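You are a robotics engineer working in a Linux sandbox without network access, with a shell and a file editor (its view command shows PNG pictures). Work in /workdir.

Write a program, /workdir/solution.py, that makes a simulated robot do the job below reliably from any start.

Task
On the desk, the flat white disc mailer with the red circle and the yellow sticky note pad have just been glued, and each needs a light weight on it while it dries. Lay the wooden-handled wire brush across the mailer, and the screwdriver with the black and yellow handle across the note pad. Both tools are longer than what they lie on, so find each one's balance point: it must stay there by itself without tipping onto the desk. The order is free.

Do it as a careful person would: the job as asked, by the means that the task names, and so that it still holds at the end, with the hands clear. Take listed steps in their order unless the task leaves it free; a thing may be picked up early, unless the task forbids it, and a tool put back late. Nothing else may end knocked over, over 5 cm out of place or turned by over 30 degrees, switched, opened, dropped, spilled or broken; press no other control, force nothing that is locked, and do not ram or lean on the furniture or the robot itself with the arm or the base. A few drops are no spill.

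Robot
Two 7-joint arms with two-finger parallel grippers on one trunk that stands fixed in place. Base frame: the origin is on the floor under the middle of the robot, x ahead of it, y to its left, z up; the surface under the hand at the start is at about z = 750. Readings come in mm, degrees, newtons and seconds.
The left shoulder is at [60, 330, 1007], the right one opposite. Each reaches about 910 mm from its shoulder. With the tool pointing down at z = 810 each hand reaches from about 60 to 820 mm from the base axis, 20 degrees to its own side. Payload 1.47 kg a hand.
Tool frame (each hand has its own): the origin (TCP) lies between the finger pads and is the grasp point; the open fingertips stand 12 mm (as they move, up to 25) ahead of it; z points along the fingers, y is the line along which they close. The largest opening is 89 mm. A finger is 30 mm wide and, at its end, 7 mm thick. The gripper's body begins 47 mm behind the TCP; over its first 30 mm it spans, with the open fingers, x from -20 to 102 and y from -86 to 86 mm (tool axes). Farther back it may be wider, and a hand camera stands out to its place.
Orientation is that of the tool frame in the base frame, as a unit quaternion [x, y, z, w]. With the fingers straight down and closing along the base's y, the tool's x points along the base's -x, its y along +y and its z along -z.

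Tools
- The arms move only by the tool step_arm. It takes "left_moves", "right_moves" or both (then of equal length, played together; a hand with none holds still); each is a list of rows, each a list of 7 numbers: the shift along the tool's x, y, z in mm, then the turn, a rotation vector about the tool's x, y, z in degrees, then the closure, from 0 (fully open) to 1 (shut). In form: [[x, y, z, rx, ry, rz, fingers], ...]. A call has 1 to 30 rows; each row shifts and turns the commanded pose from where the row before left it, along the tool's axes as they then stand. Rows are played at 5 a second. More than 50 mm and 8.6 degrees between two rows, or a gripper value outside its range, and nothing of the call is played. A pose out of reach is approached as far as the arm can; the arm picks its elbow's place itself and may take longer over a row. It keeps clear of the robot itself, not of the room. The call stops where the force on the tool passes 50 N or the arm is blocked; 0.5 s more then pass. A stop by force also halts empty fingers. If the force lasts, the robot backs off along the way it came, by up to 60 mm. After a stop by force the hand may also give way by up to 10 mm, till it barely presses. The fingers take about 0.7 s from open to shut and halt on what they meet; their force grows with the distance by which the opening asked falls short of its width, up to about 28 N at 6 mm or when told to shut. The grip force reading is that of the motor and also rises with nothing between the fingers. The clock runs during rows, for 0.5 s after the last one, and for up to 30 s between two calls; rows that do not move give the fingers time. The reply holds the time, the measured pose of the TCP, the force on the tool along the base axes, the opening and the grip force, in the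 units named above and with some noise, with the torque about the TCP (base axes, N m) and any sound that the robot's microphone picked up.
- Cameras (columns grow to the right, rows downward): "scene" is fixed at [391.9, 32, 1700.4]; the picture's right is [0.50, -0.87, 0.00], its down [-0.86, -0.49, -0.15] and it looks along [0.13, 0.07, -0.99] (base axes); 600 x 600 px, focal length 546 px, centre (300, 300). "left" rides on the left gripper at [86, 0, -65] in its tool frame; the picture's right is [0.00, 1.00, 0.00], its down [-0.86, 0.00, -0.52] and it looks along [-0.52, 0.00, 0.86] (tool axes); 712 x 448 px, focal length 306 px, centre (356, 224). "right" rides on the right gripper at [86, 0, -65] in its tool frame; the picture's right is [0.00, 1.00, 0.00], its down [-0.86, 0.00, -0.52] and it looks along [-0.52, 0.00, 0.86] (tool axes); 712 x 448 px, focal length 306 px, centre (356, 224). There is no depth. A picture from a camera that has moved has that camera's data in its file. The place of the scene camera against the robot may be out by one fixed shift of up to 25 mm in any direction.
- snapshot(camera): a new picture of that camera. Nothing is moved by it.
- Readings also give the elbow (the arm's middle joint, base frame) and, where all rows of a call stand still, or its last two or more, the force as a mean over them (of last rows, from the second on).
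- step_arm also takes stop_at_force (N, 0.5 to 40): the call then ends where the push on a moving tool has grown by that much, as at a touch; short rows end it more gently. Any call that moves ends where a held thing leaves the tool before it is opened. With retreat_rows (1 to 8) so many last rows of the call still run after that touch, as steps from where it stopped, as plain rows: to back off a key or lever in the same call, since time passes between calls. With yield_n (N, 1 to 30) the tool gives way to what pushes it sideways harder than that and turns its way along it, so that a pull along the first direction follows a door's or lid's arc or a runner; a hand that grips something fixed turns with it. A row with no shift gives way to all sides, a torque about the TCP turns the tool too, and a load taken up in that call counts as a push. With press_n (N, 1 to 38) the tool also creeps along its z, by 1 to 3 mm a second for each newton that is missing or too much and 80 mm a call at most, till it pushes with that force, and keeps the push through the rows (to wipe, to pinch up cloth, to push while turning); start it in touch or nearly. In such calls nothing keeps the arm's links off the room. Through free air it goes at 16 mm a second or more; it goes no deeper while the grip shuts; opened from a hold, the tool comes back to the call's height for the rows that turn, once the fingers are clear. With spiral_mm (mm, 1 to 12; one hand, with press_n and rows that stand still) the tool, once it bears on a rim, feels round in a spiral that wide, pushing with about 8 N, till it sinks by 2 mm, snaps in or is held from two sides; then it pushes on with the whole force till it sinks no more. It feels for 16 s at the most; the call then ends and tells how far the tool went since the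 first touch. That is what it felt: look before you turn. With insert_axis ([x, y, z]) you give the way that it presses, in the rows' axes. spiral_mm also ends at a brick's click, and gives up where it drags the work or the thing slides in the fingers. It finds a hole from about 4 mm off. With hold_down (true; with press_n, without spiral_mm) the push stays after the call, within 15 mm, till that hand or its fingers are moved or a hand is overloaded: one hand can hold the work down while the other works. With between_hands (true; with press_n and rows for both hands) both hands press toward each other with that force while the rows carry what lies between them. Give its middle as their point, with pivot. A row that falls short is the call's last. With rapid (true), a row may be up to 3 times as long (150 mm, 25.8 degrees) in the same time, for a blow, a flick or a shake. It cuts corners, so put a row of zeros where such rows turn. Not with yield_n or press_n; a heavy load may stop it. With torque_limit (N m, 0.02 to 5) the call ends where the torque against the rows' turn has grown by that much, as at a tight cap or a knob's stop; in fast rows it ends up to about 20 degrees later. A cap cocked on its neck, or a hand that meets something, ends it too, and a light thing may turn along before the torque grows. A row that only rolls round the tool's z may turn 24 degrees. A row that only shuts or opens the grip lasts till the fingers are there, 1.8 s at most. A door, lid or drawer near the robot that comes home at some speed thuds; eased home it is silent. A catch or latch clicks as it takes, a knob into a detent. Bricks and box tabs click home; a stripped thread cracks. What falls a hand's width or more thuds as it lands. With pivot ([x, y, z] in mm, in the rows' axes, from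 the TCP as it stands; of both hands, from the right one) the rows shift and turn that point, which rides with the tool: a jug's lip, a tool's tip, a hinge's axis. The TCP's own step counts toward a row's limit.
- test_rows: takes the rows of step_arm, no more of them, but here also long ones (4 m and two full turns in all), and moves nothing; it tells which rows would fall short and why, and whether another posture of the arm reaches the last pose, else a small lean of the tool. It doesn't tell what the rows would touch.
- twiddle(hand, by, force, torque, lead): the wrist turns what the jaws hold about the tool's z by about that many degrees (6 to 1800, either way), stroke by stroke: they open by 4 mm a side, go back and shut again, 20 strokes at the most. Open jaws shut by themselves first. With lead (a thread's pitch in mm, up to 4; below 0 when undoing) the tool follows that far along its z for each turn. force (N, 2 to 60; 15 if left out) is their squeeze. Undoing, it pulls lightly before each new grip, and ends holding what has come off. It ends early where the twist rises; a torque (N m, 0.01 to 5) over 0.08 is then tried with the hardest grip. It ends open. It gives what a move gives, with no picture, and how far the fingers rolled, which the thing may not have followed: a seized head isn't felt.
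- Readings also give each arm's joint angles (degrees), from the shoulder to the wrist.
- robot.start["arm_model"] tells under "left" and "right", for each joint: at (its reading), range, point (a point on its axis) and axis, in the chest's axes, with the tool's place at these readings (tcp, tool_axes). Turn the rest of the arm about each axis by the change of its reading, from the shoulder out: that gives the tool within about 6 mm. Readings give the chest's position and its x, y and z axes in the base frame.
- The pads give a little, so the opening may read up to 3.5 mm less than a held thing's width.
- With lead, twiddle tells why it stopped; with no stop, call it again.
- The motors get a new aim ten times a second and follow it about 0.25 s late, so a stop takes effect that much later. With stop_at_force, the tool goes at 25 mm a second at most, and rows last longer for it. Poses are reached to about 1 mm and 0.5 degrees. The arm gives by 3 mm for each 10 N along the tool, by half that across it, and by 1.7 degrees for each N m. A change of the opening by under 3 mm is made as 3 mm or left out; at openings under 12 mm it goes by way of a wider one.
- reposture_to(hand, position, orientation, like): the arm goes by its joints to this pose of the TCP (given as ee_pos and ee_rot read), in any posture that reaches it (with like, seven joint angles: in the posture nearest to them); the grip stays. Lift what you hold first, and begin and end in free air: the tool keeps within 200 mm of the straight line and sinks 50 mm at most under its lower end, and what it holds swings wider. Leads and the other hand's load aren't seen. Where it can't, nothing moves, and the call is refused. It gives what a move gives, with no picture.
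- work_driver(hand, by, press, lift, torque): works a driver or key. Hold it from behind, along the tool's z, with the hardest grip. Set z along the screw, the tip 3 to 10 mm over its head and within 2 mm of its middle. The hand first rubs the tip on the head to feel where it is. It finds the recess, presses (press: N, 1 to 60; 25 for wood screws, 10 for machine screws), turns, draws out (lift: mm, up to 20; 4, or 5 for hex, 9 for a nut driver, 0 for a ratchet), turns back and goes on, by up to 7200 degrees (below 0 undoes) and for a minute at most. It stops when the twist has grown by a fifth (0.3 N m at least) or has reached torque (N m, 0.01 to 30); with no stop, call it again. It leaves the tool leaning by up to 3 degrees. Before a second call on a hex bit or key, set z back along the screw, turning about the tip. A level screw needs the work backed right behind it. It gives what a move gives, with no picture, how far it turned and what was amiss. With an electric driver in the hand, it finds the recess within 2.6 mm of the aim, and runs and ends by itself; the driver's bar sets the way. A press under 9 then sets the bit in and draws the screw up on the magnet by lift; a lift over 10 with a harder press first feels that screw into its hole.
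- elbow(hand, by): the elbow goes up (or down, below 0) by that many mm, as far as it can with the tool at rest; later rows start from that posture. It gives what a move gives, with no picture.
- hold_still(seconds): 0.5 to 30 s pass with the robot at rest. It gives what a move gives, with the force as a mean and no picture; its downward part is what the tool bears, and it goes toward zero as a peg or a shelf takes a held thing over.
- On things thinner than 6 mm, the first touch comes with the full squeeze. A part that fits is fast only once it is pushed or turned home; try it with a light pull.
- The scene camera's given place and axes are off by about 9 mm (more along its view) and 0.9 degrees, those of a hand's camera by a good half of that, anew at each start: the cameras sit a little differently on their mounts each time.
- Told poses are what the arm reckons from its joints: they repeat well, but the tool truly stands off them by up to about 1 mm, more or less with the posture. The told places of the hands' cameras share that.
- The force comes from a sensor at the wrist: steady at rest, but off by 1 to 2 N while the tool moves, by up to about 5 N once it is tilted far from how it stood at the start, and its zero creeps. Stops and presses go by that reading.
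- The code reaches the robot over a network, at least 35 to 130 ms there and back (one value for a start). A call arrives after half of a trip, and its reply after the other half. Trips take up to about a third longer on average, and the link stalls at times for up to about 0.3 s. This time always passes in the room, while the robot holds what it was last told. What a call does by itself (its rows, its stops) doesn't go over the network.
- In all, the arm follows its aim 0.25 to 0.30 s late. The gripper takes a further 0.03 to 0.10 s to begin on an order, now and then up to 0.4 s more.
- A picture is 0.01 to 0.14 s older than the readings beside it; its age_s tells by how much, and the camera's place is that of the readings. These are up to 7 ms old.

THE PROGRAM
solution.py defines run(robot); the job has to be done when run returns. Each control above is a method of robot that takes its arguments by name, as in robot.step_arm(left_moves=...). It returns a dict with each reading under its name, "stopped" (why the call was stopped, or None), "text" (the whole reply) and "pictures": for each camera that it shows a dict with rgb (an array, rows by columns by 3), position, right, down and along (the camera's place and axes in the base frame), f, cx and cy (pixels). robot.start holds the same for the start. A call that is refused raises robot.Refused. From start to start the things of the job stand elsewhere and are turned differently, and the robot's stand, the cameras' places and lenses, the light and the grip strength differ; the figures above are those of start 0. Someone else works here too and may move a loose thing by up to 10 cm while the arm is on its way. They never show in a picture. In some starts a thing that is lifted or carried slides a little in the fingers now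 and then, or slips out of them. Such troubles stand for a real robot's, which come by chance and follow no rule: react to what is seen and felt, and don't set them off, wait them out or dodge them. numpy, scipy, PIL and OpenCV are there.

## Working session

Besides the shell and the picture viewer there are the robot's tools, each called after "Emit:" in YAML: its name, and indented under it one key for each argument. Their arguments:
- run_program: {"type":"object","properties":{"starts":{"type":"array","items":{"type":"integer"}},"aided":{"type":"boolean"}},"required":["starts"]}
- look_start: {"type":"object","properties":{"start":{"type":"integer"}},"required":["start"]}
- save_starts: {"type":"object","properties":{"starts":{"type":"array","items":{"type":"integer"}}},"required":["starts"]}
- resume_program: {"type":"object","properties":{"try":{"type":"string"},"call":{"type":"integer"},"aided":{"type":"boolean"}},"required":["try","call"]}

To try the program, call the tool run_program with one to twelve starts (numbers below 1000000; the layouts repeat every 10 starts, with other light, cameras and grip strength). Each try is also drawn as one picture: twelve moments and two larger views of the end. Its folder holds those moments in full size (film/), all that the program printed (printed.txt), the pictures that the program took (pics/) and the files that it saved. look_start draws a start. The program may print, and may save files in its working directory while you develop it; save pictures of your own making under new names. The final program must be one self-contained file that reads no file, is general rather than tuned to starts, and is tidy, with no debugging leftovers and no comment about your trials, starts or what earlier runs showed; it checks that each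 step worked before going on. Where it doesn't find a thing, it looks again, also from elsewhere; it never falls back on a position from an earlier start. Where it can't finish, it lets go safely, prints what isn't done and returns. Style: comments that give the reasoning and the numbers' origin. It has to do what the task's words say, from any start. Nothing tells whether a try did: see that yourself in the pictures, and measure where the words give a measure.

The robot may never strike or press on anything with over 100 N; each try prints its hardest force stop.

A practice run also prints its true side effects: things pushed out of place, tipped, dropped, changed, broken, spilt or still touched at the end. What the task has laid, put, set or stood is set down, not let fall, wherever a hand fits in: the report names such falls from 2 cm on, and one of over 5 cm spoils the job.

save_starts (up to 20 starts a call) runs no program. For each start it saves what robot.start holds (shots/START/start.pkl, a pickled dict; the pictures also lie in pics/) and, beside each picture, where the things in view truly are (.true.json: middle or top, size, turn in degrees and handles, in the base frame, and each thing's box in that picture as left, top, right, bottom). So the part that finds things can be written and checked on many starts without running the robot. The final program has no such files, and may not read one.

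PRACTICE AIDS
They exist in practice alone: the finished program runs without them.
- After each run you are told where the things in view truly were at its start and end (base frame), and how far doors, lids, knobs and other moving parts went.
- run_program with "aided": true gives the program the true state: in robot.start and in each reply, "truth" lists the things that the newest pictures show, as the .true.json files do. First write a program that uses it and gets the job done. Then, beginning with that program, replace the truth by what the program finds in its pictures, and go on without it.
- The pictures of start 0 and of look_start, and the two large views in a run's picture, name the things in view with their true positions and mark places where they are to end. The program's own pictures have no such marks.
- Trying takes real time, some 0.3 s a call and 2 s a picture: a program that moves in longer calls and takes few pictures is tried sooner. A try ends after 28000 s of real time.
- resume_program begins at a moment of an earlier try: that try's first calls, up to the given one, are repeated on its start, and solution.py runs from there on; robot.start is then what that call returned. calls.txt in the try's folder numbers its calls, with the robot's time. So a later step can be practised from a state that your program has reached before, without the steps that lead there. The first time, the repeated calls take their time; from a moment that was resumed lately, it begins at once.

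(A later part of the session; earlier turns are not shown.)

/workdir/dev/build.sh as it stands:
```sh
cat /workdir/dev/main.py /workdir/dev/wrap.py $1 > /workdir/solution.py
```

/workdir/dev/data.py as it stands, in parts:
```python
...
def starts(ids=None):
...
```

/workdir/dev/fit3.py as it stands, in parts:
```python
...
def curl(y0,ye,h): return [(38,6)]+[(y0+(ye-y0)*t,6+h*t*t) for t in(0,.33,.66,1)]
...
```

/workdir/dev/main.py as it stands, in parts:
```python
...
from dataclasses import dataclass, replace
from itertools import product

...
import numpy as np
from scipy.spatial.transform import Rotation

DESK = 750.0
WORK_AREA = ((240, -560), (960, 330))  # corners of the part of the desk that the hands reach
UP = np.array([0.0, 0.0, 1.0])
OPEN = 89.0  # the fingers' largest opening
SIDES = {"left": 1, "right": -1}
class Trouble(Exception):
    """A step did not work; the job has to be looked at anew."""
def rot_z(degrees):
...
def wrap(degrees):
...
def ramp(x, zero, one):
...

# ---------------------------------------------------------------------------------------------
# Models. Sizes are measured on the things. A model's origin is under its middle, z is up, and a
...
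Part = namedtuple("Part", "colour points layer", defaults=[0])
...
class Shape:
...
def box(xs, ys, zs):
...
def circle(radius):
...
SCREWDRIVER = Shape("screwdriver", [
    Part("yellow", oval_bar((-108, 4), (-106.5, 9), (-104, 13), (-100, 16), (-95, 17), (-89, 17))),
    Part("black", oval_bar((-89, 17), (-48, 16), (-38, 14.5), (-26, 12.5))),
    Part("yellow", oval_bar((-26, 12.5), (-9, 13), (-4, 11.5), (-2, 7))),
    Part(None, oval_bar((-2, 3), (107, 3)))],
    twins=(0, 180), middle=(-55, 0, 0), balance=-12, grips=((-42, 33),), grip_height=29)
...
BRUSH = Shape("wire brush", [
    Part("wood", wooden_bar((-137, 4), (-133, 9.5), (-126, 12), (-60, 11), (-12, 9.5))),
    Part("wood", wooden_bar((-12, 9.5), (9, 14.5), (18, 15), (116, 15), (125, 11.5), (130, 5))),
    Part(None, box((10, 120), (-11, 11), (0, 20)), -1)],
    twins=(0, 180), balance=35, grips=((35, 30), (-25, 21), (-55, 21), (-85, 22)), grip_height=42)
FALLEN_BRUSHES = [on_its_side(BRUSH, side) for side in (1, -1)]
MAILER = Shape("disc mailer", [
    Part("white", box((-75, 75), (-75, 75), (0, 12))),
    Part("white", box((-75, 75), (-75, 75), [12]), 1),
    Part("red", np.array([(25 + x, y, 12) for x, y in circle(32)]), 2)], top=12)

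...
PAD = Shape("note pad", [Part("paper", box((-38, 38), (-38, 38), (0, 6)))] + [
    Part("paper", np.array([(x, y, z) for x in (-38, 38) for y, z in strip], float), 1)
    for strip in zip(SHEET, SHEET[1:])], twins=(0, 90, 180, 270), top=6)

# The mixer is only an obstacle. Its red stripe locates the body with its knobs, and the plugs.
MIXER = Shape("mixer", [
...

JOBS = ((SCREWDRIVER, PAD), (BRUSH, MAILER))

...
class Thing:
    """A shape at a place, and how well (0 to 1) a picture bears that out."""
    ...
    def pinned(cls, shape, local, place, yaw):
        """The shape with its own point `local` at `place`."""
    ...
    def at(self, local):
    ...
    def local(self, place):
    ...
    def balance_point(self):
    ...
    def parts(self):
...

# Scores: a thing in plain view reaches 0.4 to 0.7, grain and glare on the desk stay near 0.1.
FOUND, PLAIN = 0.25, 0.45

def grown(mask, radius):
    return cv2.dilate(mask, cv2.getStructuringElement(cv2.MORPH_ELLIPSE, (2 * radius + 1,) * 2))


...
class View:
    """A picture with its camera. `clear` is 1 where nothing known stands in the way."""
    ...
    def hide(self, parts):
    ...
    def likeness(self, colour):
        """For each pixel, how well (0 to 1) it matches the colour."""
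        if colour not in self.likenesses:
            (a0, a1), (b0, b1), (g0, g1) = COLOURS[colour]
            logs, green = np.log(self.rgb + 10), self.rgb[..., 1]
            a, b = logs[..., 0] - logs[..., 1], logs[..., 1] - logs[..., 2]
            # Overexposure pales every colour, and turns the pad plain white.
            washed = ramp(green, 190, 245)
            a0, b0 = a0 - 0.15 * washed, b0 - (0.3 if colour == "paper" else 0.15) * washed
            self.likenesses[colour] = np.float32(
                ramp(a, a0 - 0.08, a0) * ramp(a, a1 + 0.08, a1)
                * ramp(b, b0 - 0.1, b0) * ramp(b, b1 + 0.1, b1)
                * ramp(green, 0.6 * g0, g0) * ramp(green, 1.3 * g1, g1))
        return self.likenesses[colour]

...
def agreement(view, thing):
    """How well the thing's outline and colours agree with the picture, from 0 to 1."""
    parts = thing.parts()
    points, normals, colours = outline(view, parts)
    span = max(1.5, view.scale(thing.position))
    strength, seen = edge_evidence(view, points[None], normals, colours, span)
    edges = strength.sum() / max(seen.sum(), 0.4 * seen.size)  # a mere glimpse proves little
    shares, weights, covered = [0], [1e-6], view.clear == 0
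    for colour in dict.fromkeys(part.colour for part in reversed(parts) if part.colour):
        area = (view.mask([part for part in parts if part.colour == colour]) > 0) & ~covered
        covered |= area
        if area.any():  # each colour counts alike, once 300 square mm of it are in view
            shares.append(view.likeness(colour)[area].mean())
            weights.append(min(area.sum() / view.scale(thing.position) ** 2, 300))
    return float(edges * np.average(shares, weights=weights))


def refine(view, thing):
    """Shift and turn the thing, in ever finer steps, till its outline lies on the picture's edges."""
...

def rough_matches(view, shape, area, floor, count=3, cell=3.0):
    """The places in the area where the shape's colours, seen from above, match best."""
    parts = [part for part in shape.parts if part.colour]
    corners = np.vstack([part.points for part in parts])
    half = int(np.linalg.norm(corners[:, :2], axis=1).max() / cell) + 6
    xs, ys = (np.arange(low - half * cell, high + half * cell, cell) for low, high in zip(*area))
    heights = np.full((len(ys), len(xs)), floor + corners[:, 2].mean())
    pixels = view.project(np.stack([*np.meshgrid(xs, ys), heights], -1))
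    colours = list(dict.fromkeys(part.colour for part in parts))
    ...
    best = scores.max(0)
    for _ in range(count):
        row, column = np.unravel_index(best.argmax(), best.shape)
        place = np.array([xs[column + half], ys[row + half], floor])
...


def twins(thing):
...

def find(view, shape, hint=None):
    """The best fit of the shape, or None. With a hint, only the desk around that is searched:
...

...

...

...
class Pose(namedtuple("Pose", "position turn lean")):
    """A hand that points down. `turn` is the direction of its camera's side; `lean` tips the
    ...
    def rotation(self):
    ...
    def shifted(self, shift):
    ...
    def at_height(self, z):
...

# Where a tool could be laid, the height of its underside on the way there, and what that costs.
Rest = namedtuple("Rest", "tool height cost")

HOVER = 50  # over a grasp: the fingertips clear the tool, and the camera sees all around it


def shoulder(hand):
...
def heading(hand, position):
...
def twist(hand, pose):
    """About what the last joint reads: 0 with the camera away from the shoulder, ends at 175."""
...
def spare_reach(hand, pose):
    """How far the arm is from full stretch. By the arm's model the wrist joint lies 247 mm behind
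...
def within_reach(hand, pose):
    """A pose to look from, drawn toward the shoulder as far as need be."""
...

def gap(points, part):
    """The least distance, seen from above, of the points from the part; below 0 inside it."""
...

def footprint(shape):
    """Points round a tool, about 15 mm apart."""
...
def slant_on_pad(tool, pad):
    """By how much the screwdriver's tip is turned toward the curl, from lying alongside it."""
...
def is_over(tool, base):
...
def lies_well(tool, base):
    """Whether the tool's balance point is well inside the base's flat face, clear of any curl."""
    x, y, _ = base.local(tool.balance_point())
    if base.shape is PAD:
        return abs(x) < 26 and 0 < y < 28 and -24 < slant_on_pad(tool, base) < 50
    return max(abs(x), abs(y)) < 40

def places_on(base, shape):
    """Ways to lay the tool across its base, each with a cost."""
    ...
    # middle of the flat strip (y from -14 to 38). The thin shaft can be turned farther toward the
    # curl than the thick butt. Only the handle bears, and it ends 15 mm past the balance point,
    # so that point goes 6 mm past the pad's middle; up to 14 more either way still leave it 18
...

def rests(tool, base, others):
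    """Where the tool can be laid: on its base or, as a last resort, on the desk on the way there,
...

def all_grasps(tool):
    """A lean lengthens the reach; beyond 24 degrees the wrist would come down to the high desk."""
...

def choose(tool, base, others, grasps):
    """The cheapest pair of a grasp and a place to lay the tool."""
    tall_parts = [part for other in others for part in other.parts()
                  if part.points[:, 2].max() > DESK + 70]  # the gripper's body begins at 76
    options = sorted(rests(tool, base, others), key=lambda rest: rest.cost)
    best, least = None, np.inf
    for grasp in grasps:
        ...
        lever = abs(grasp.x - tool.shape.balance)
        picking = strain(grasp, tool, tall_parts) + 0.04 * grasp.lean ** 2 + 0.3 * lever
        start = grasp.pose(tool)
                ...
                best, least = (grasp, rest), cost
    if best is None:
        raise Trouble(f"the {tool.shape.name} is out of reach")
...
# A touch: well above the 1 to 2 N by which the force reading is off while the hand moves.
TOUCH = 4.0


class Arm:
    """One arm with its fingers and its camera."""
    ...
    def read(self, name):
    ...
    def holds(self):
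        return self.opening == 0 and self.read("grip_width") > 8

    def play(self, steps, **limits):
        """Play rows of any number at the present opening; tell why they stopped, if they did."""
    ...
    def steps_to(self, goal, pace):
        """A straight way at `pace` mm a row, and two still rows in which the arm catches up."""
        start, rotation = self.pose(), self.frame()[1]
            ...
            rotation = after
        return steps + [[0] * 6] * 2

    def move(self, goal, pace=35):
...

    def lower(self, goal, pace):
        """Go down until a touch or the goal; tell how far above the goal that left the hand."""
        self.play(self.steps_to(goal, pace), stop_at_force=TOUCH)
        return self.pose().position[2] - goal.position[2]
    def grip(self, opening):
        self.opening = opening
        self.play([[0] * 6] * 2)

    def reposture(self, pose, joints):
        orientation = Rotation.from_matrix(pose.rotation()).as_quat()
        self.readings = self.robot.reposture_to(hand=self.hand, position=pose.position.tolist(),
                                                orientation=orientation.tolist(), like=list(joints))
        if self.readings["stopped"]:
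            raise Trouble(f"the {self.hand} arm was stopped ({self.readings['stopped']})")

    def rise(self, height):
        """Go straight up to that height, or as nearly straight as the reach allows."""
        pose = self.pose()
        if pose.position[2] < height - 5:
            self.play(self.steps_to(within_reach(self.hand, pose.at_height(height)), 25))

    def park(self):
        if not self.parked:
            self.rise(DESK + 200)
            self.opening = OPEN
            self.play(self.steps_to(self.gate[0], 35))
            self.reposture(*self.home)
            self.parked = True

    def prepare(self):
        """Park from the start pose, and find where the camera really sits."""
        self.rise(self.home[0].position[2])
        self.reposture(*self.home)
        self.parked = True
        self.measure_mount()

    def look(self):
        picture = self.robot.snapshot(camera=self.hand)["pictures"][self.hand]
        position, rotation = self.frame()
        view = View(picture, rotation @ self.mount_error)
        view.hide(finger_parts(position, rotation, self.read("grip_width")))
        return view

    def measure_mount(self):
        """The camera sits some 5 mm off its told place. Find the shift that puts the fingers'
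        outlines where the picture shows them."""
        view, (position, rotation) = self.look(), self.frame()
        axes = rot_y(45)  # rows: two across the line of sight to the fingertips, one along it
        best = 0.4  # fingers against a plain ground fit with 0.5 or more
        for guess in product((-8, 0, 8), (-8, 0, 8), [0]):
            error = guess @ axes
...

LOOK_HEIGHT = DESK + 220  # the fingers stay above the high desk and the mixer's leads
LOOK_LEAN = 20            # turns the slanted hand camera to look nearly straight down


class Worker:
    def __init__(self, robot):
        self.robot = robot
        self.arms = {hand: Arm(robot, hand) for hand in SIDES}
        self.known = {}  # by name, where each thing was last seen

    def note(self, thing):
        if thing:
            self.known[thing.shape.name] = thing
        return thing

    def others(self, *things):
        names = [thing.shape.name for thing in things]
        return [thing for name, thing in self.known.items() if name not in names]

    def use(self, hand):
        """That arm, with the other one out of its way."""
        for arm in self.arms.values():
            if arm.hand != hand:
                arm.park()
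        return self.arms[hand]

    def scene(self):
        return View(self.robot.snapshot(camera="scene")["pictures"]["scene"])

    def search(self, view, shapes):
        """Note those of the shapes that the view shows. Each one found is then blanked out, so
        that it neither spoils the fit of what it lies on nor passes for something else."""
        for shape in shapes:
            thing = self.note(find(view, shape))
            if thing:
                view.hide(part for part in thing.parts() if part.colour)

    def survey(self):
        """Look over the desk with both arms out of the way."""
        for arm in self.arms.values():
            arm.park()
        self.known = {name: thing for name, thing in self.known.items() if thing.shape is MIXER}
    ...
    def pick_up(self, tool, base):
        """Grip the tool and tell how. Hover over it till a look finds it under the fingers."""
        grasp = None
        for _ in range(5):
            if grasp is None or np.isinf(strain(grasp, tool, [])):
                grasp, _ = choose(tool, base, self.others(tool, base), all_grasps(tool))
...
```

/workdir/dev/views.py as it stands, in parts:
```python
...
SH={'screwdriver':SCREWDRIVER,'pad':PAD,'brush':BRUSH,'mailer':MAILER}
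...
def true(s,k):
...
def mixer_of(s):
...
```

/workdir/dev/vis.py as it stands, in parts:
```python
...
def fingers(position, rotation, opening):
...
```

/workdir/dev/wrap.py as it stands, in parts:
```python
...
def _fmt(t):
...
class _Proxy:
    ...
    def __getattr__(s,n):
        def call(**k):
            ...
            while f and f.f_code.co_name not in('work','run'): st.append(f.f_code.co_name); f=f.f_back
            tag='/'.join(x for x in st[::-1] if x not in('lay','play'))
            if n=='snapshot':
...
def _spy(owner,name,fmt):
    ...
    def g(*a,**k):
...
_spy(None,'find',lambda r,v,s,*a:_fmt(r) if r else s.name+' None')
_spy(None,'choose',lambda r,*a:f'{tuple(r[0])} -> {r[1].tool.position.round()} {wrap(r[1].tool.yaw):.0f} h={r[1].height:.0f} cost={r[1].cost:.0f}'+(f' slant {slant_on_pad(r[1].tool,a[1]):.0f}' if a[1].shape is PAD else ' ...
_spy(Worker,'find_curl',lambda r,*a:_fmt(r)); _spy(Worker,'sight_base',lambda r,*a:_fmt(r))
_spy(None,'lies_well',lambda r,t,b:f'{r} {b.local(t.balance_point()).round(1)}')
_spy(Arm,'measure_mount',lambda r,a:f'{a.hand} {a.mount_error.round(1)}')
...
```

View /tmp/s.png

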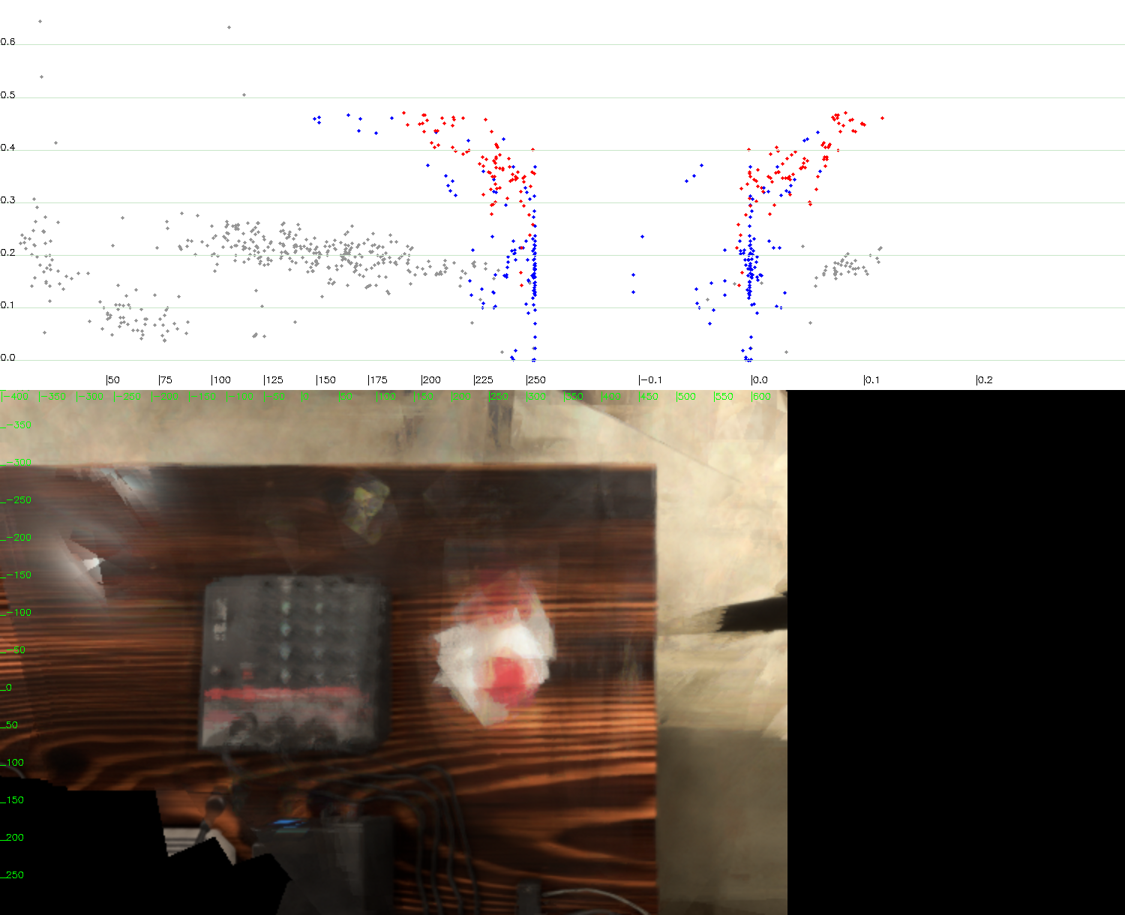

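```bash
cd /workdir && python3 - <<'E'
s=open('dev/main.py').read()
def rep(a,b):
    global s
    assert s.count(a)==1,a
    s=s.replace(a,b)
def between(a,b,new):
    global s
    i=s.index(a); j=s.index(b,i) if b else len(s)
    s=s[:i]+new+s[j:]
rep("from itertools import product","from itertools import islice, product")
rep("from scipy.spatial.transform import Rotation","from scipy.spatial import ConvexHull\nfrom scipy.spatial.transform import Rotation")
rep("for x, y in circle(32)]), 2)]","for x, y in circle(31)]), 2)]")
rep("(25 + x, y, 12)","(26 + x, y, 12)")
between("# The mixer is only an obstacle.","JOBS =",'''# The mixer is wired in place, so its red stripe locates all that stays put: its body with the
# knobs, its plugs, the top of the high desk on the left, and this desk's front and left edges.
MIXER = Shape("mixer", [
    Part("red", box((-7, 7), (-114, 114), [45]), 1),
    Part(None, box((-144, 61), (-118, 118), (0, 55))),
    Part(None, box((15, 110), (-100, 112), (0, 140))),
    Part(None, box((-140, 400), (547, 900), (170, 205)))])
DESK_FRONT, DESK_LEFT = -300, 475

''')
between("# Scores: a thing in plain view","def grown",'''# Scores: a thing in plain view reaches 0.3 to 0.7, grain and glare on the desk stay near 0.1.
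FOUND, PLAIN = 0.22, 0.38


''')
rep('''            # Overexposure pales every colour, and turns the pad plain white.
            washed = ramp(green, 190, 245)
            a0, b0 = a0 - 0.15 * washed, b0 - (0.3 if colour == "paper" else 0.15) * washed
''','''            paling = 0.15 * ramp(green, 190, 245)  # overexposure pales every colour
            a0, b0 = a0 - paling, b0 - paling
            if colour == "paper":  # it may turn plain white, but is then less red than the floor
                b0 = b0 + paling * np.interp(a, (0.02, 0.06), (-1, 1))
''')
rep("0.4 * seen.size)","0.55 * seen.size)")
rep('''def rough_matches(view, shape, area, floor, count=3, cell=3.0):
    """The places in the area where the shape's colours, seen from above, match best."""''','''def rough_matches(view, shape, area, floor, cell=3.0):
    """The places in the area where the shape's colours, seen from above, match, the best first."""''')
rep("    for _ in range(count):\n        row, column","    for _ in range(12):\n        row, column")
between("def find(view, shape, hint=None):","# ------",'''def turned_like(thing, earlier):
    return min(twins(thing), key=lambda twin: abs(wrap(twin.yaw - earlier.yaw)))


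def same_place(thing, earlier):
    """Whether two sightings differ by no more than twice a hand camera's error."""
    return np.linalg.norm(thing.position - earlier.position) < 8 and abs(wrap(thing.yaw - earlier.yaw)) < 5


def find(view, shape, hint=None, plausible=bool):
    """The best fit of the shape, or None. With a hint, only the desk around that is searched:
    100 mm that it may have been moved, and 40 for the cameras' errors."""
    area = (hint.position[:2] - 140, hint.position[:2] + 140) if hint else WORK_AREA
    floor = hint.position[2] if hint else DESK

    def guesses(model, count):
        return list(islice(filter(plausible, rough_matches(view, model, area, floor)), count))

    def best_fit(roughs):
        if shape is PAD:  # most views don't show which side is curled: that stays as it is known
            roughs = [turned_like(rough, hint or rough) for rough in roughs]
        else:
            roughs = [twin for rough in roughs for twin in twins(rough)]
        fits = [refine(view, rough) for rough in roughs]
        return max((fit for fit in fits if fit.score > FOUND), key=lambda fit: fit.score, default=None)

    best = best_fit(guesses(shape, 3) + ([hint] if hint else []))
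    if shape is BRUSH and not (best and best.score > PLAIN):
        best = best_fit([guess for fallen in FALLEN_BRUSHES for guess in guesses(fallen, 2)]
                        + ([best] if best else []))
    if shape is MIXER and best:
        best.yaw = wrap(2 * best.yaw) / 2  # the stripe looks the same both ways; the knobs face us
    return best


''')
between("# Where a tool could be laid, the height","HOVER =",'''class Obstacle:
    """A part as an upright prism."""

    def __init__(self, part):
        self.sides = ConvexHull(part.points[:, :2]).equations
        self.bottom, self.top = part.points[:, 2].min(), part.points[:, 2].max()

    def gap(self, points):
        """The least distance of the points from it, seen from above; below 0 inside it."""
        return (points[:, :2] @ self.sides[:, :2].T + self.sides[:, 2]).max(1).min(initial=np.inf)


def obstacles_of(things):
    return [Obstacle(part) for thing in things for part in thing.parts()]


''')
rep('''sees all around it
''','''sees all around it
SLACK = 16  # the open fingers' room round a tool: 8 mm a side, three times a hand camera's error
''')
between("def gap(points, part):","def footprint",'')
rep('''    """Whether the tool's balance point is well inside the base's flat face, clear of any curl."""
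    x, y, _ = base.local(tool.balance_point())
    if base.shape is PAD:
        return abs(x) < 26 and 0 < y < 28 and -24 < slant_on_pad(tool, base) < 50
''','''    """Whether the tool's balance point is well inside the base's flat face, clear of any curl:
    the places of places_on(), with some 8 mm and 8 degrees to spare."""
    x, y, _ = base.local(tool.balance_point())
    if base.shape is PAD:
        ahead = x if abs(wrap(tool.yaw - base.yaw)) < 90 else -x
        return -16 < ahead < 28 and 0 < y < 28 and -23 < slant_on_pad(tool, base) < 50
''')
rep("it ends 15 mm past the balance point","it ends 10 mm past the balance point")
between("def rests(tool, base, others):","def all_grasps",'''def route(tool, goal, grip_x, obstacles):
    """The stops on a carried tool's lowest way to the goal, and its underside's height there. It
    turns all along, or on one spot. Passing 13 mm over things, it falls least if it slips."""
    pivot, rim = (grip_x, 0, 0), footprint(tool.shape)
    start, way, turn = tool.at(pivot), goal.at(pivot) - tool.at(pivot), wrap(goal.yaw - tool.yaw)

    def stop(gone, turned):
        return Thing.pinned(tool.shape, pivot, start + gone * way, tool.yaw + turned * turn)

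    # It keeps 22 mm off a thing (14 are the fingers'), unless it begins or ends closer than that.
    ends = np.vstack([tool.at(rim), goal.at(rim)])
    margins = {obstacle: np.clip(obstacle.gap(ends) - 4, 0, 22)
               for obstacle in obstacles if obstacle.bottom < DESK + 100}

    def height(legs):
        swept = np.vstack([stop(*shares).at(rim) for a, b in zip(legs, legs[1:])
                           for shares in np.linspace(a, b, 10)])
        return 13 + max([DESK + MAILER.top] + [obstacle.top for obstacle, margin in margins.items()
                                               if obstacle.gap(swept) < margin])

    legs = [(0, 0), (1, 1)]
    if height(legs) > DESK + 40:
        legs = min([legs] + [[(0, 0), (spot, 0), (spot, 1), (1, 1)] for spot in np.linspace(0, 1, 5)], key=height)
    return [stop(*b) for a, b in zip(legs, legs[1:]) if a != b], height(legs)


def rests(tool, base, others):
    """Where the tool can be laid, each with a cost: on its base or, as a last resort, on the desk
    on the way there, where another grasp or the other hand can take it over."""
    way = (base.position - tool.balance_point()) * (1, 1, 0)
    foot = np.array([*tool.position[:2], DESK])
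    places = list(places_on(base, tool.shape))
    places += [(Thing(tool.shape, foot + share * way, tool.yaw), 600 - 200 * share)
               for share in (0, 0.15, 0.3, 0.45, 0.6)]
    rim, around, under = footprint(tool.shape), obstacles_of(others), obstacles_of([base])
    for place, cost in places:
        shunned = around if place.position[2] > DESK else around + under
        room = min((obstacle.gap(place.at(rim)) for obstacle in shunned), default=np.inf)
        cost += 0.5 * np.clip(18 - room, 0, 60) ** 2  # touching costs 160, 12 mm overlap 450
        _, height = route(tool, place, tool.shape.grips[0][0], around + under)
        yield place, cost + 0.5 * (height - DESK) + 0.08 * abs(wrap(place.yaw - tool.yaw))


def crowding(pose, opening, obstacles):
    """By how many mm the hand comes closer than 3 to the things that stand as high as it."""
    half = opening / 2
    sections = (((-15, 0, 15), half + 7, 23), ((-10, 10), half + 14, 11), ((-14, 14), half + 30, -20),  # fingers
                ((-20, 40, 102), half + 45, -47), ((-50, 50), 50, -150))  # body with camera, wrist
    hand = np.vstack([box(xs, (-y, y), [z]) for xs, y, z in sections]) @ pose.rotation().T + pose.position
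    return sum(max(0, 3 - obstacle.gap(hand[hand[:, 2] < obstacle.top])) for obstacle in obstacles)


def strain(grasp, tool, obstacles=()):
    """What it costs the arm to hold the tool there and to hover over it; infinite if it can't."""
    pose = grasp.pose(tool)
    spare = spare_reach(grasp.hand, pose.shifted(HOVER * UP))
    wrist = abs(twist(grasp.hand, pose))
    if spare < 8 or wrist > 145:
        return np.inf
    return max(0, 25 - spare) + 0.3 * max(0, wrist - 90) + 3 * crowding(pose, grasp.width + SLACK, obstacles)


''')
between("    tall_parts = [part for other","    best, least",'''    obstacles = obstacles_of(others + [base])
    options = sorted(rests(tool, base, others), key=lambda option: option[1])
''')
between("        picking = strain(","    if best is None:",'''        picking = strain(grasp, tool, obstacles) + 0.04 * grasp.lean ** 2 + 0.3 * lever
        start = grasp.pose(tool)
        for place, laying in options:
            if picking + laying >= least:
                break
            end = grasp.pose(place)
            swing = heading(grasp.hand, end.position) - heading(grasp.hand, start.position)
            if abs(twist(grasp.hand, end) - twist(grasp.hand, start) + swing) > 180:
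                continue  # the wrist would have to turn the tool the long way round
            cost = picking + laying + strain(grasp, place, obstacles)
            if cost < least:
                best, least = (grasp, place), cost
''')
rep('''TOUCH = 4.0
''','''TOUCH = 4.0
CLEAR_HEIGHT = DESK + 220  # from here up, the fingers are above the high desk and the mixer's leads
PAUSE = [[0] * 6] * 2      # two still rows, in which the arm or the fingers catch up
''')
rep('''        return self.opening == 0 and self.read("grip_width") > 8
''','''        if self.readings.get("stopped"):  # fingers that have just lost a thing are still closing
            self.play(PAUSE)
        return self.opening == 0 and self.read("grip_width") > 2
''')
rep('''"""A straight way at `pace` mm a row, and two still rows in which the arm catches up."""''','''"""A straight way at `pace` mm a row."""''')
rep("return steps + [[0] * 6] * 2","return steps + PAUSE")
rep("self.play([[0] * 6] * 2)","self.play(PAUSE)")
rep("def lower(self, goal, pace):","def lower(self, goal, pace, force=TOUCH):")
rep("stop_at_force=TOUCH)","stop_at_force=force)")
between("        self.readings = self.robot.reposture_to(","    def look(self):",'''        try:
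            self.readings = self.robot.reposture_to(hand=self.hand, position=pose.position.tolist(),
                                                    orientation=orientation.tolist(), like=list(joints))
        except self.robot.Refused:  # any posture will do, then
            self.play(self.steps_to(pose, 35))
        if self.readings["stopped"]:
            raise Trouble(f"the {self.hand} arm was stopped ({self.readings['stopped']})")

    def rise(self, height=CLEAR_HEIGHT):
        """Go straight up to that height, or as nearly straight as the reach allows. The fingers
        open with the next move."""
        pose = self.pose()
        if pose.position[2] < height - 5:
            self.play(self.steps_to(within_reach(self.hand, pose.at_height(height)), 25))
        self.opening = OPEN

    def park(self):
        if not self.parked:
            self.rise()
            self.play(self.steps_to(self.gate[0], 35))
            self.reposture(*self.home)
            self.parked = True

    def prepare(self):
        """Park from the start pose, and find where the camera really sits."""
        self.rise(self.home[0].position[2])
        self.reposture(*self.home)
        self.parked = True
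        self.measure_mount()

    def set_down(self, pose, floor):
        """Lower the held tool, which should bear at that pose, till it does, and let go. At
        1.2 mm a row the stop's delay adds no more than about 5 N."""
        self.lower(pose.at_height(min(self.pose().position[2], pose.position[2] + 18)), pace=3)
        # A tool that has slid askew touches early. 10 N then turn it level between the fingers.
        for force in (TOUCH, 10):
            if not self.holds():
                raise Trouble("the tool slipped out of the fingers on the way down")
            self.lower(pose.at_height(floor + 25), pace=1.2, force=force)  # the fingertips just clear
            if self.pose().position[2] < pose.position[2] + 4:
                break
        self.let_go()

    def let_go(self):
        """Open by only 4 mm a side, since wider the fingers would meet the pad's curl, and rise."""
        self.grip(min(OPEN, self.read("grip_width") + 8))
        self.play(self.steps_to(self.pose().shifted(HOVER * UP), 8))

    def get_free(self):
        """After trouble: set down whatever is still held, where it is."""
        if self.holds():
            self.lower(self.pose().at_height(DESK + 25), pace=1.5)
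            self.let_go()

''')
between("LOOK_HEIGHT = DESK + 220",None,'''LOOK_LEAN = 20  # turns the slanted hand camera to look nearly straight down
GOES = 24       # in all: a slippery tool may be lost several times in a row


class Worker:
    def __init__(self, robot):
        self.robot = robot
        self.arms = {hand: Arm(robot, hand) for hand in SIDES}
        self.known = {}                 # by name, where each thing was last seen
        self.scene_error = np.zeros(3)  # how far the scene camera is off its told place
        self.curl_lead = 0.0            # by how much the pad's known curl has fitted best so far

    def others(self, *things):
        names = [thing.shape.name for thing in things]
        return [thing for name, thing in self.known.items() if name not in names]

    def use(self, hand):
        """That arm, with the other one out of its way."""
        for arm in self.arms.values():
            if arm.hand != hand:
                arm.park()
        return self.arms[hand]

    def on_desk(self, thing, margin):
        """Whether the thing's weight is that far inside the desk's edges, as far as they are known."""
        if MIXER.name not in self.known or thing.shape is MIXER:
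            return True
        x, y, _ = self.known[MIXER.name].local(thing.balance_point())
        return x > DESK_FRONT + margin and y < DESK_LEFT - margin

    def plausible(self, thing):
        """Rule out patches of floor, and the mailer's corners, which pass for an overexposed pad:
        the real one's middle can't come closer to the mailer's than 113 mm."""
        mailer = self.known.get(MAILER.name)
        if thing.shape is PAD and mailer and np.linalg.norm(thing.position - mailer.position) < 90:
            return False
        return self.on_desk(thing, -10)

    def spot(self, view, shape, hint=None, least=FOUND):
        """Find the thing in the view and note where it is."""
        thing = find(view, shape, hint, self.plausible)
        if thing is None or thing.score < least:
            return None
        if shape is PAD:
            thing = replace(turned_like(thing, self.known.get(PAD.name, thing)), score=thing.score)
        if shape in BASES:
            # A tool lies on its base or on the desk: slide it along the line of sight to that height.
            base = self.known.get(BASES[shape].name)
            floor = DESK + (base.shape.top if base and is_over(thing, base) else 0)
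            sight = thing.position - view.position
            place = thing.position + sight * (floor - thing.position[2]) / sight[2]
            thing = refine(view, replace(thing, position=place))
        self.known[shape.name] = thing
        return thing

    def scene(self):
        for arm in self.arms.values():
            arm.park()
        return View(self.robot.snapshot(camera="scene")["pictures"]["scene"], self.scene_error)

    def survey(self):
        """Look over the desk; tell which tools are seen on their bases. Each thing that is found
        is blanked out, so that it neither spoils the fit of its base nor passes for another."""
        view, seen = self.scene(), {}
        for shape in (SCREWDRIVER, BRUSH, MAILER, PAD):
            seen[shape] = self.spot(view, shape)
            if seen[shape]:
                view.hide(part for part in seen[shape].parts() if part.colour)
        return [tool for tool, base in BASES.items()
                if seen[tool] and seen[base] and is_over(seen[tool], seen[base])]

    def look_down(self, place, hand=None, turn=None):
        arm = self.use(hand or ("left" if place[1] > 0 else "right"))
        turn = heading(arm.hand, place) if turn is None else turn
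        arm.rise()
        arm.move(within_reach(arm.hand, Pose(place, turn, LOOK_LEAN).at_height(CLEAR_HEIGHT)))
        return arm.look()

    def inspect(self, shape, hand=None, turn=None):
        """Find the thing with a hand camera: where it was last seen, else all over the desk."""
        hint = self.known.get(shape.name)
        thing = hint and self.spot(self.look_down(hint.at(shape.middle), hand, turn), shape, hint)
        for y, x in product((-380, -130, 100), (400, 640)):
            if not thing:
                hint = self.spot(self.look_down(np.array([x, y, DESK])), shape)
                thing = hint and self.spot(self.look_down(hint.at(shape.middle)), shape, hint)
        if not thing:
            self.known.pop(shape.name, None)
            raise Trouble(f"the {shape.name} is nowhere to be seen")
        return thing

    def take_bearings(self):
        """Set the cameras right: the hands' by their fingers, the scene's by the mixer."""
        for arm in self.arms.values():
            arm.prepare()
        rough = self.spot(self.scene(), MIXER)
        exact = self.inspect(MIXER, turn=0)
        if rough and np.linalg.norm(exact.position - rough.position) < 70:
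            self.scene_error = exact.position - rough.position

    def find_curl(self, arm, pad):
        """Which of the pad's sides is curled shows only from close by and at a slant. Look from
        one side after another till one answer fits clearly best."""
        options, totals = twins(pad), np.array([self.curl_lead, 0, 0, 0])
        obstacles = obstacles_of(self.others(pad))
        for aside in (0, 70, -70):
            turn = heading(arm.hand, pad.position) + aside
            pose = Pose(pad.position + rot_z(turn) @ (35, 0, 85), turn, 0)
            while crowding(pose, OPEN, obstacles):
                pose = pose.shifted(20 * UP)
            arm.move(within_reach(arm.hand, pose))
            view = arm.look()
            view.hide(self.known[SCREWDRIVER.name].parts())
            pad = self.spot(view, PAD, pad)
            if pad is None:
                raise Trouble("the note pad is no longer where it was")
            options = [refine(view, twin) for twin in twins(pad)]
            totals += [option.score for option in options]
            if np.diff(np.sort(totals))[-1] > 0.06:
                break
        self.curl_lead = min(np.diff(np.sort(totals))[-1], 0.05)  # a clear look can still overrule it
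        self.known[PAD.name] = options[totals.argmax()]
        return self.known[PAD.name]

    def pick_up(self, shape, base):
        """Grip the tool and tell how. Hover over it till a look finds it under the fingers."""
        tool, grasp = self.known[shape.name], None
        for _ in range(5):
            if grasp is None:
                grasp, _ = choose(tool, base, self.others(tool, base), all_grasps(tool))
            arm, hover = self.use(grasp.hand), grasp.pose(tool).shifted(HOVER * UP)
            if np.linalg.norm((arm.pose().position - hover.position)[:2]) > 150:
                arm.rise()
                arm.move(within_reach(arm.hand, hover.at_height(CLEAR_HEIGHT)))
            arm.opening = grasp.width + SLACK
            arm.move(hover, pace=25)
            earlier, tool = tool, self.spot(arm.look(), shape, tool)
            if tool is None:
                raise Trouble(f"the {shape.name} is no longer where it was")
            if same_place(tool, earlier) and tool.shape is earlier.shape:
                break
            grasp = None
        else:
            raise Trouble(f"the {shape.name} is seen in another place at every look")
        if arm.lower(grasp.pose(tool), pace=5) > 7:  # higher, the pads would miss its widest part
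            raise Trouble(f"the fingers met something on the way down to the {shape.name}")
        arm.grip(0)
        if abs(arm.read("grip_width") - grasp.width) > 5:
            raise Trouble(f"the fingers did not close on the {shape.name} as planned")
        return grasp, tool

    def carry(self, grasp, tool, goal):
        """Take the held tool to above the goal; tell where it then is."""
        arm = self.arms[grasp.hand]
        stops, height = route(tool, goal, grasp.x, obstacles_of(self.others(tool)))
        if height > tool.position[2] + 2:
            arm.move(grasp.pose(tool).shifted((height - tool.position[2]) * UP), pace=7)
        for stop in stops:
            stop.position[2] = max(height, tool.position[2])
            arm.move(grasp.pose(stop), pace=16)
        if not arm.holds():
            raise Trouble(f"the {tool.shape.name} slipped out of the fingers")
        return stops[-1]

    def sight_base(self, grasp, tool, base):
        """Look for the base past the held tool, and where that hides too much, from 70 mm to
        either side. Tell where both then are."""
        obstacles, across = obstacles_of(self.others(tool)), tool.local(base.position)[1]
        sides = [replace(tool, position=tool.at((0, y, 0))) for y in sorted((across - 70, across + 70), key=abs)]
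        sides = [side for side in sides if self.on_desk(side, 20) and strain(grasp, side) < np.inf]
        sides.sort(key=lambda side: route(tool, side, grasp.x, obstacles)[1])
        for station in [None] + sides:
            tool = self.carry(grasp, tool, station) if station else tool
            view = self.arms[grasp.hand].look()
            view.hide(tool.parts())
            seen = find(view, base.shape, base, self.plausible)
            # A glimpse will do to see that it is still there, but not to follow it elsewhere.
            if seen and (same_place(seen, base) or seen.score > PLAIN):
                self.known[base.shape.name] = seen
                return tool, seen
        return tool, None

    def bring(self, grasp, tool, base):
        """Carry the tool till a look finds the base under it, or else back; tell where it is to lie."""
        origin = tool
        for _ in range(4):
            _, place = choose(tool, base, self.others(tool, base), [grasp], held=True)
            tool = self.carry(grasp, tool, place)
            if not is_over(place, base):
                return place
            tool, seen = self.sight_base(grasp, tool, base)
            if seen is None:
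                break
            if same_place(seen, base):
                place = replace(place, position=seen.at(base.local(place.position)))
                self.carry(grasp, tool, place)
                return place
            base = seen
        self.carry(grasp, tool, origin)
        return origin

    def verify(self, shape, hand=None, turn=None):
        """Look whether the tool lies on its base by itself."""
        tool, base = self.known[shape.name], self.known[BASES[shape].name]
        view = self.look_down(tool.at(shape.middle), hand, turn)
        tool = self.spot(view, shape, tool)
        if tool:
            view.hide(tool.parts())
        base = self.spot(view, base.shape, base)
        if not (tool and base and lies_well(tool, base)):
            raise Trouble(f"the {shape.name} is not seen to lie well")

    def lay(self, shape):
        """One go at laying one tool."""
        tool, base = (self.known.get(each.name) or self.inspect(each) for each in (shape, BASES[shape]))
        grasp, _ = choose(tool, base, self.others(tool, base), all_grasps(tool))
        base = self.inspect(base.shape, grasp.hand)
        if base.shape is PAD:
            base = self.find_curl(self.use(grasp.hand), base)
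        if not lies_well(self.inspect(shape, grasp.hand, grasp.pose(tool).turn), base):
            grasp, tool = self.pick_up(shape, base)
            tool = self.bring(grasp, tool, base)
            self.arms[grasp.hand].set_down(grasp.pose(tool), tool.position[2])
            self.known[shape.name] = tool
        self.verify(shape, grasp.hand, grasp.pose(tool).turn)

    def attempt(self, step, *arguments):
        """Tell whether the step worked; if not, say why and get the hands free."""
        try:
            step(*arguments)
            return True
        except Trouble as trouble:
            print(f"Setback: {trouble}.")
            for arm in self.arms.values():
                arm.get_free()
            return False

    def review(self, undone):
        """Survey the desk. A laid tool that doesn't show on its base gets a closer look, and
        counts as undone again if that fails too."""
        shown = self.survey()
        undone += [tool for tool in BASES if tool not in undone + shown and not self.attempt(self.verify, tool)]

    def work(self):
        """Lay the tools, taking turns after a setback; tell which are left undone."""
        undone = list(BASES)
        self.attempt(self.take_bearings)
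        self.attempt(self.review, undone)
        for _ in range(GOES):
            tool = undone.pop(0)
            if not self.attempt(self.lay, tool):
                undone.append(tool)
            self.attempt(self.review, undone)
            if not undone:
                break
        for arm in self.arms.values():
            self.attempt(arm.park)
        return undone


def run(robot):
    undone = Worker(robot).work()
    for tool, base in BASES.items():
        print(f"{'Not done' if tool in undone else 'Done'}: the {tool.name} across the {base.name}.")
''')
rep("JOBS = ((SCREWDRIVER, PAD), (BRUSH, MAILER))","BASES = {SCREWDRIVER: PAD, BRUSH: MAILER}")
rep("(170, 205)))])","(170, 205)))], middle=(-90, 0, 0))")
rep('''def choose(tool, base, others, grasps):
    """The cheapest pair of a grasp and a place to lay the tool."""''','''def choose(tool, base, others, grasps, held=False):
    """The cheapest pair of a grasp and a place to lay the tool."""''')
rep("picking = strain(grasp, tool, obstacles) + 0.04 * grasp.lean ** 2 + 0.3 * lever","picking = 0 if held else strain(grasp, tool, obstacles) + 0.04 * grasp.lean ** 2 + 0.3 * lever")
rep("def spot(self, view, shape, hint=None, least=FOUND):","def spot(self, view, shape, hint=None):")
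rep("        if thing is None or thing.score < least:\n","        if thing is None:\n")
rep('''        tool, grasp = self.known[shape.name], None
        for _ in range(5):
            if grasp is None:
                grasp, _ = choose(''','''        tool = self.known[shape.name]
        for _ in range(5):
            grasp, _ = choose(''')
rep('''                break
            grasp = None
''','''                break
''')
open('dev/main.py','w').write(s)

s=open('dev/wrap.py').read()
between("_spy(None,'choose'","_spy(None,'lies_well'",'''_spy(None,'choose',lambda r,*a:f'{tuple(r[0])} -> {r[1].position.round()} {wrap(r[1].yaw):.0f}'+(f' slant {slant_on_pad(r[1],a[1]):.0f}' if a[1].shape is PAD else ''))
_spy(Worker,'find_curl',lambda r,*a:_fmt(r)); _spy(Worker,'sight_base',lambda r,*a:_fmt(r[1]))
''')
rep("if x not in('lay','play')","if x not in('lay','play','attempt','g','review','<genexpr>','<listcomp>')")
open('dev/wrap.py','w').write(s)
E
cat > dev/t_plan.py <<'E'
import sys,time; sys.path.insert(0,'/workdir/dev')
from views import *
def plan(K,out=True):
    res=[]
    for a,b in(('screwdriver','pad'),('brush','mailer')):
        t0=time.process_time(); O=[v for k,v in K.items() if k not in(a,b)]; g,r=choose(K[a],K[b],O,all_grasps(K[a])); ob=obstacles_of(O+[K[b]])
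        room=min(o.gap(r.at(footprint(r.shape))) for o in obstacles_of(O)); st,h=route(K[a],r,g.x,ob); cr=[crowding(g.pose(t),g.width+SLACK,ob) for t in(K[a],r)]
        if out: print(a[:3],g.hand[0],g[1:],'turn %.0f legs %d h %.0f room %.0f crowd %.0f %.0f'%(wrap(r.yaw-K[a].yaw),len(st),h-DESK,room,*cr),'slant %.0f'%slant_on_pad(r,K[b]) if b=='pad' else '',K[b].local(r.balance_point())[:2].round(),'%.1fs'%(time.process_time()-t0),end=' | ')
        res.append((lies_well(r,K[b]),h-DESK,room,*cr)); K[a]=r
    if out: print()
    return res
def layouts():
    for s in starts(range(10)):
        if s['cam']=='scene': yield dict({k:Thing(SH[k],np.array([*true(s,k).position[:2],DESK]),true(s,k).yaw) for k in SH},mixer=mixer_of(s))
if __name__=='__main__':
    for K in layouts(): plan(K)
E
python3 dev/t_plan.py; python3 -m pyflakes dev/main.py 2>&1 | head
```

```text
scr l (-42, 33, 180, 0) turn 49 legs 1 h 25 room 43 crowd 0 0 slant 5 [-6. 13.] 0.3s | bru l (35, 30, 0, 8) turn 0 legs 1 h 25 room 75 crowd 0 0  [0. 0.] 0.4s | 
scr r (-42, 33, 0, 0) turn -13 legs 3 h 25 room 74 crowd 0 0 slant 5 [ 6. 13.] 1.0s | bru r (35, 30, 180, 8) turn 4 legs 1 h 25 room 60 crowd 0 0  [0. 0.] 0.3s | 
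scr l (-42, 33, 180, 0) turn -76 legs 2 h 25 room 35 crowd 0 0 slant 5 [-6. 13.] 0.8s | bru l (-25, 21, 0, 16) turn -1 legs 1 h 25 room 89 crowd 0 0  [0. 0.] 0.4s | 
scr l (-42, 33, 180, 0) turn 60 legs 1 h 25 room 21 crowd 0 0 slant 5 [-6. 13.] 0.8s | bru l (35, 30, 0, 0) turn -1 legs 1 h 25 room 110 crowd 0 0  [0. 0.] 0.3s | 
scr r (-42, 33, 180, 0) turn 30 legs 1 h 25 room 62 crowd 0 0 slant 5 [-6. 13.] 0.5s | bru l (35, 30, 0, 16) turn 3 legs 1 h 25 room 116 crowd 0 0  [0. 0.] 0.3s | 
scr l (-42, 33, 0, 0) turn -7 legs 1 h 25 room 15 crowd 0 0 slant 5 [-6. 13.] 0.6s | bru l (35, 30, 0, 0) turn -14 legs 1 h 25 room 27 crowd 0 0  [0. 0.] 0.5s | 
scr r (-42, 33, 0, 0) turn -156 legs 2 h 25 room 22 crowd 0 0 slant 15 [ 6. 13.] 1.1s | bru l (35, 30, 180, 0) turn -1 legs 1 h 25 room 127 crowd 0 0  [0. 0.] 0.3s | 
scr l (-42, 33, 180, 0) turn 38 legs 1 h 31 room 45 crowd 0 0 slant 15 [ 6. 13.] 0.5s | bru l (35, 30, 0, 8) turn -1 legs 1 h 25 room 98 crowd 0 0  [0. 0.] 0.3s | 
scr r (-42, 33, 180, 0) turn -60 legs 1 h 25 room 54 crowd 0 0 slant 15 [-6. 13.] 0.4s | bru l (35, 30, 0, 0) turn 0 legs 1 h 25 room 129 crowd 0 0  [0. 0.] 0.2s | 
scr r (-42, 33, 0, 0) turn -158 legs 2 h 25 room 17 crowd 0 0 slant 42 [ 4. 12.] 0.8s | bru l (35, 30, 180, 0) turn -1 legs 1 h 25 room 131 crowd 0 0  [0. 0.] 0.2s | 
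python3.13: No module named pyflakes
```

```bash
cd /workdir && sh dev/build.sh && cat > dev/digest.py <<'E'
"""Short digest of aided runs: weak or wrong finds, moved things, slides, stops."""
import sys,glob,re,numpy as np
for d in sorted(glob.glob(f'/workdir/runs/{sys.argv[1]}'),key=lambda d:(d.split('_')[0],int(d.split('start')[1]))):
    L=open(d+'/log.txt').read().split('\n'); out=[]; snap=''; hand={}; last=''
    for l in L:
        if l.startswith('  snap'): snap=l.split()[1]+':'+l.split()[3].split('/look')[0]
        elif l.startswith('    '):
            last=l.split()[2]
            if 'stopped' in l and not('set_down' in l and 'as was asked' in l): out.append(f'STOP@{l.split()[0]} {last} '+l.split('):')[1][:25])
            if 'set_down/lower' in l and 'stopped' in l: out.append('touch z'+l.split(']')[0].split()[-1])
        elif l.startswith(('# find','# find_curl')):
            m=re.search(r's=([\d.]+) ERR \[(.*?)\] (\S+)',l); nm=l.split()[2]
            if 'None' in l: out.append(f'{snap} {nm} None')
            elif m:
                e=np.linalg.norm(np.array(m[2].split(),float)); a=abs(float(m[3])); a=a if nm!='note' or 'curl' in l else abs((a+45)%90-45)
                if float(m[1])<0.28 or e>(22 if 'scene' in snap else 5) or a>3: out.append(f'{snap} {nm} s={m[1]} e={e:.0f} a={a:.0f}')
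        elif l.startswith('# TRUTH'):
            v=[np.array(x.replace(',',' ').split(),float) for x in re.findall(r'\[(.*?)\]',l)]; nm=l.split()[3]; ys=re.findall(r'\] (\S+)',l); tilt=int(re.search(r'tilt (\d+)',l)[1])
            if len(v)==3 and last.startswith(('bring','set_down')):
                if nm in hand and (np.linalg.norm(v[2]-hand[nm][0])>3 or abs(tilt-hand[nm][1])>3): out.append(f'SLIDE {nm} {(v[2]-hand[nm][0]).round()} tilt {tilt}')
                hand[nm]=v[2],tilt
            elif np.linalg.norm(v[1]-v[0])>4 or tilt>3: out.append(f'MOVED {nm} {(v[1]-v[0]).round()} yaw {float(ys[1])-float(ys[0]):.0f} tilt {tilt} after {last}'); hand.pop(nm,0)
        elif l.startswith('# lies_well') and 'verify' in snap: out.append(' '.join(l.split()[2:-2]))
    print(d.split('/')[-1],'curl looks',sum('snap' in l and 'find_curl' in l for l in L),'sights',sum('snap' in l and 'sight' in l for l in L),'|','; '.join(out))
E
```

```text
(no output)
```

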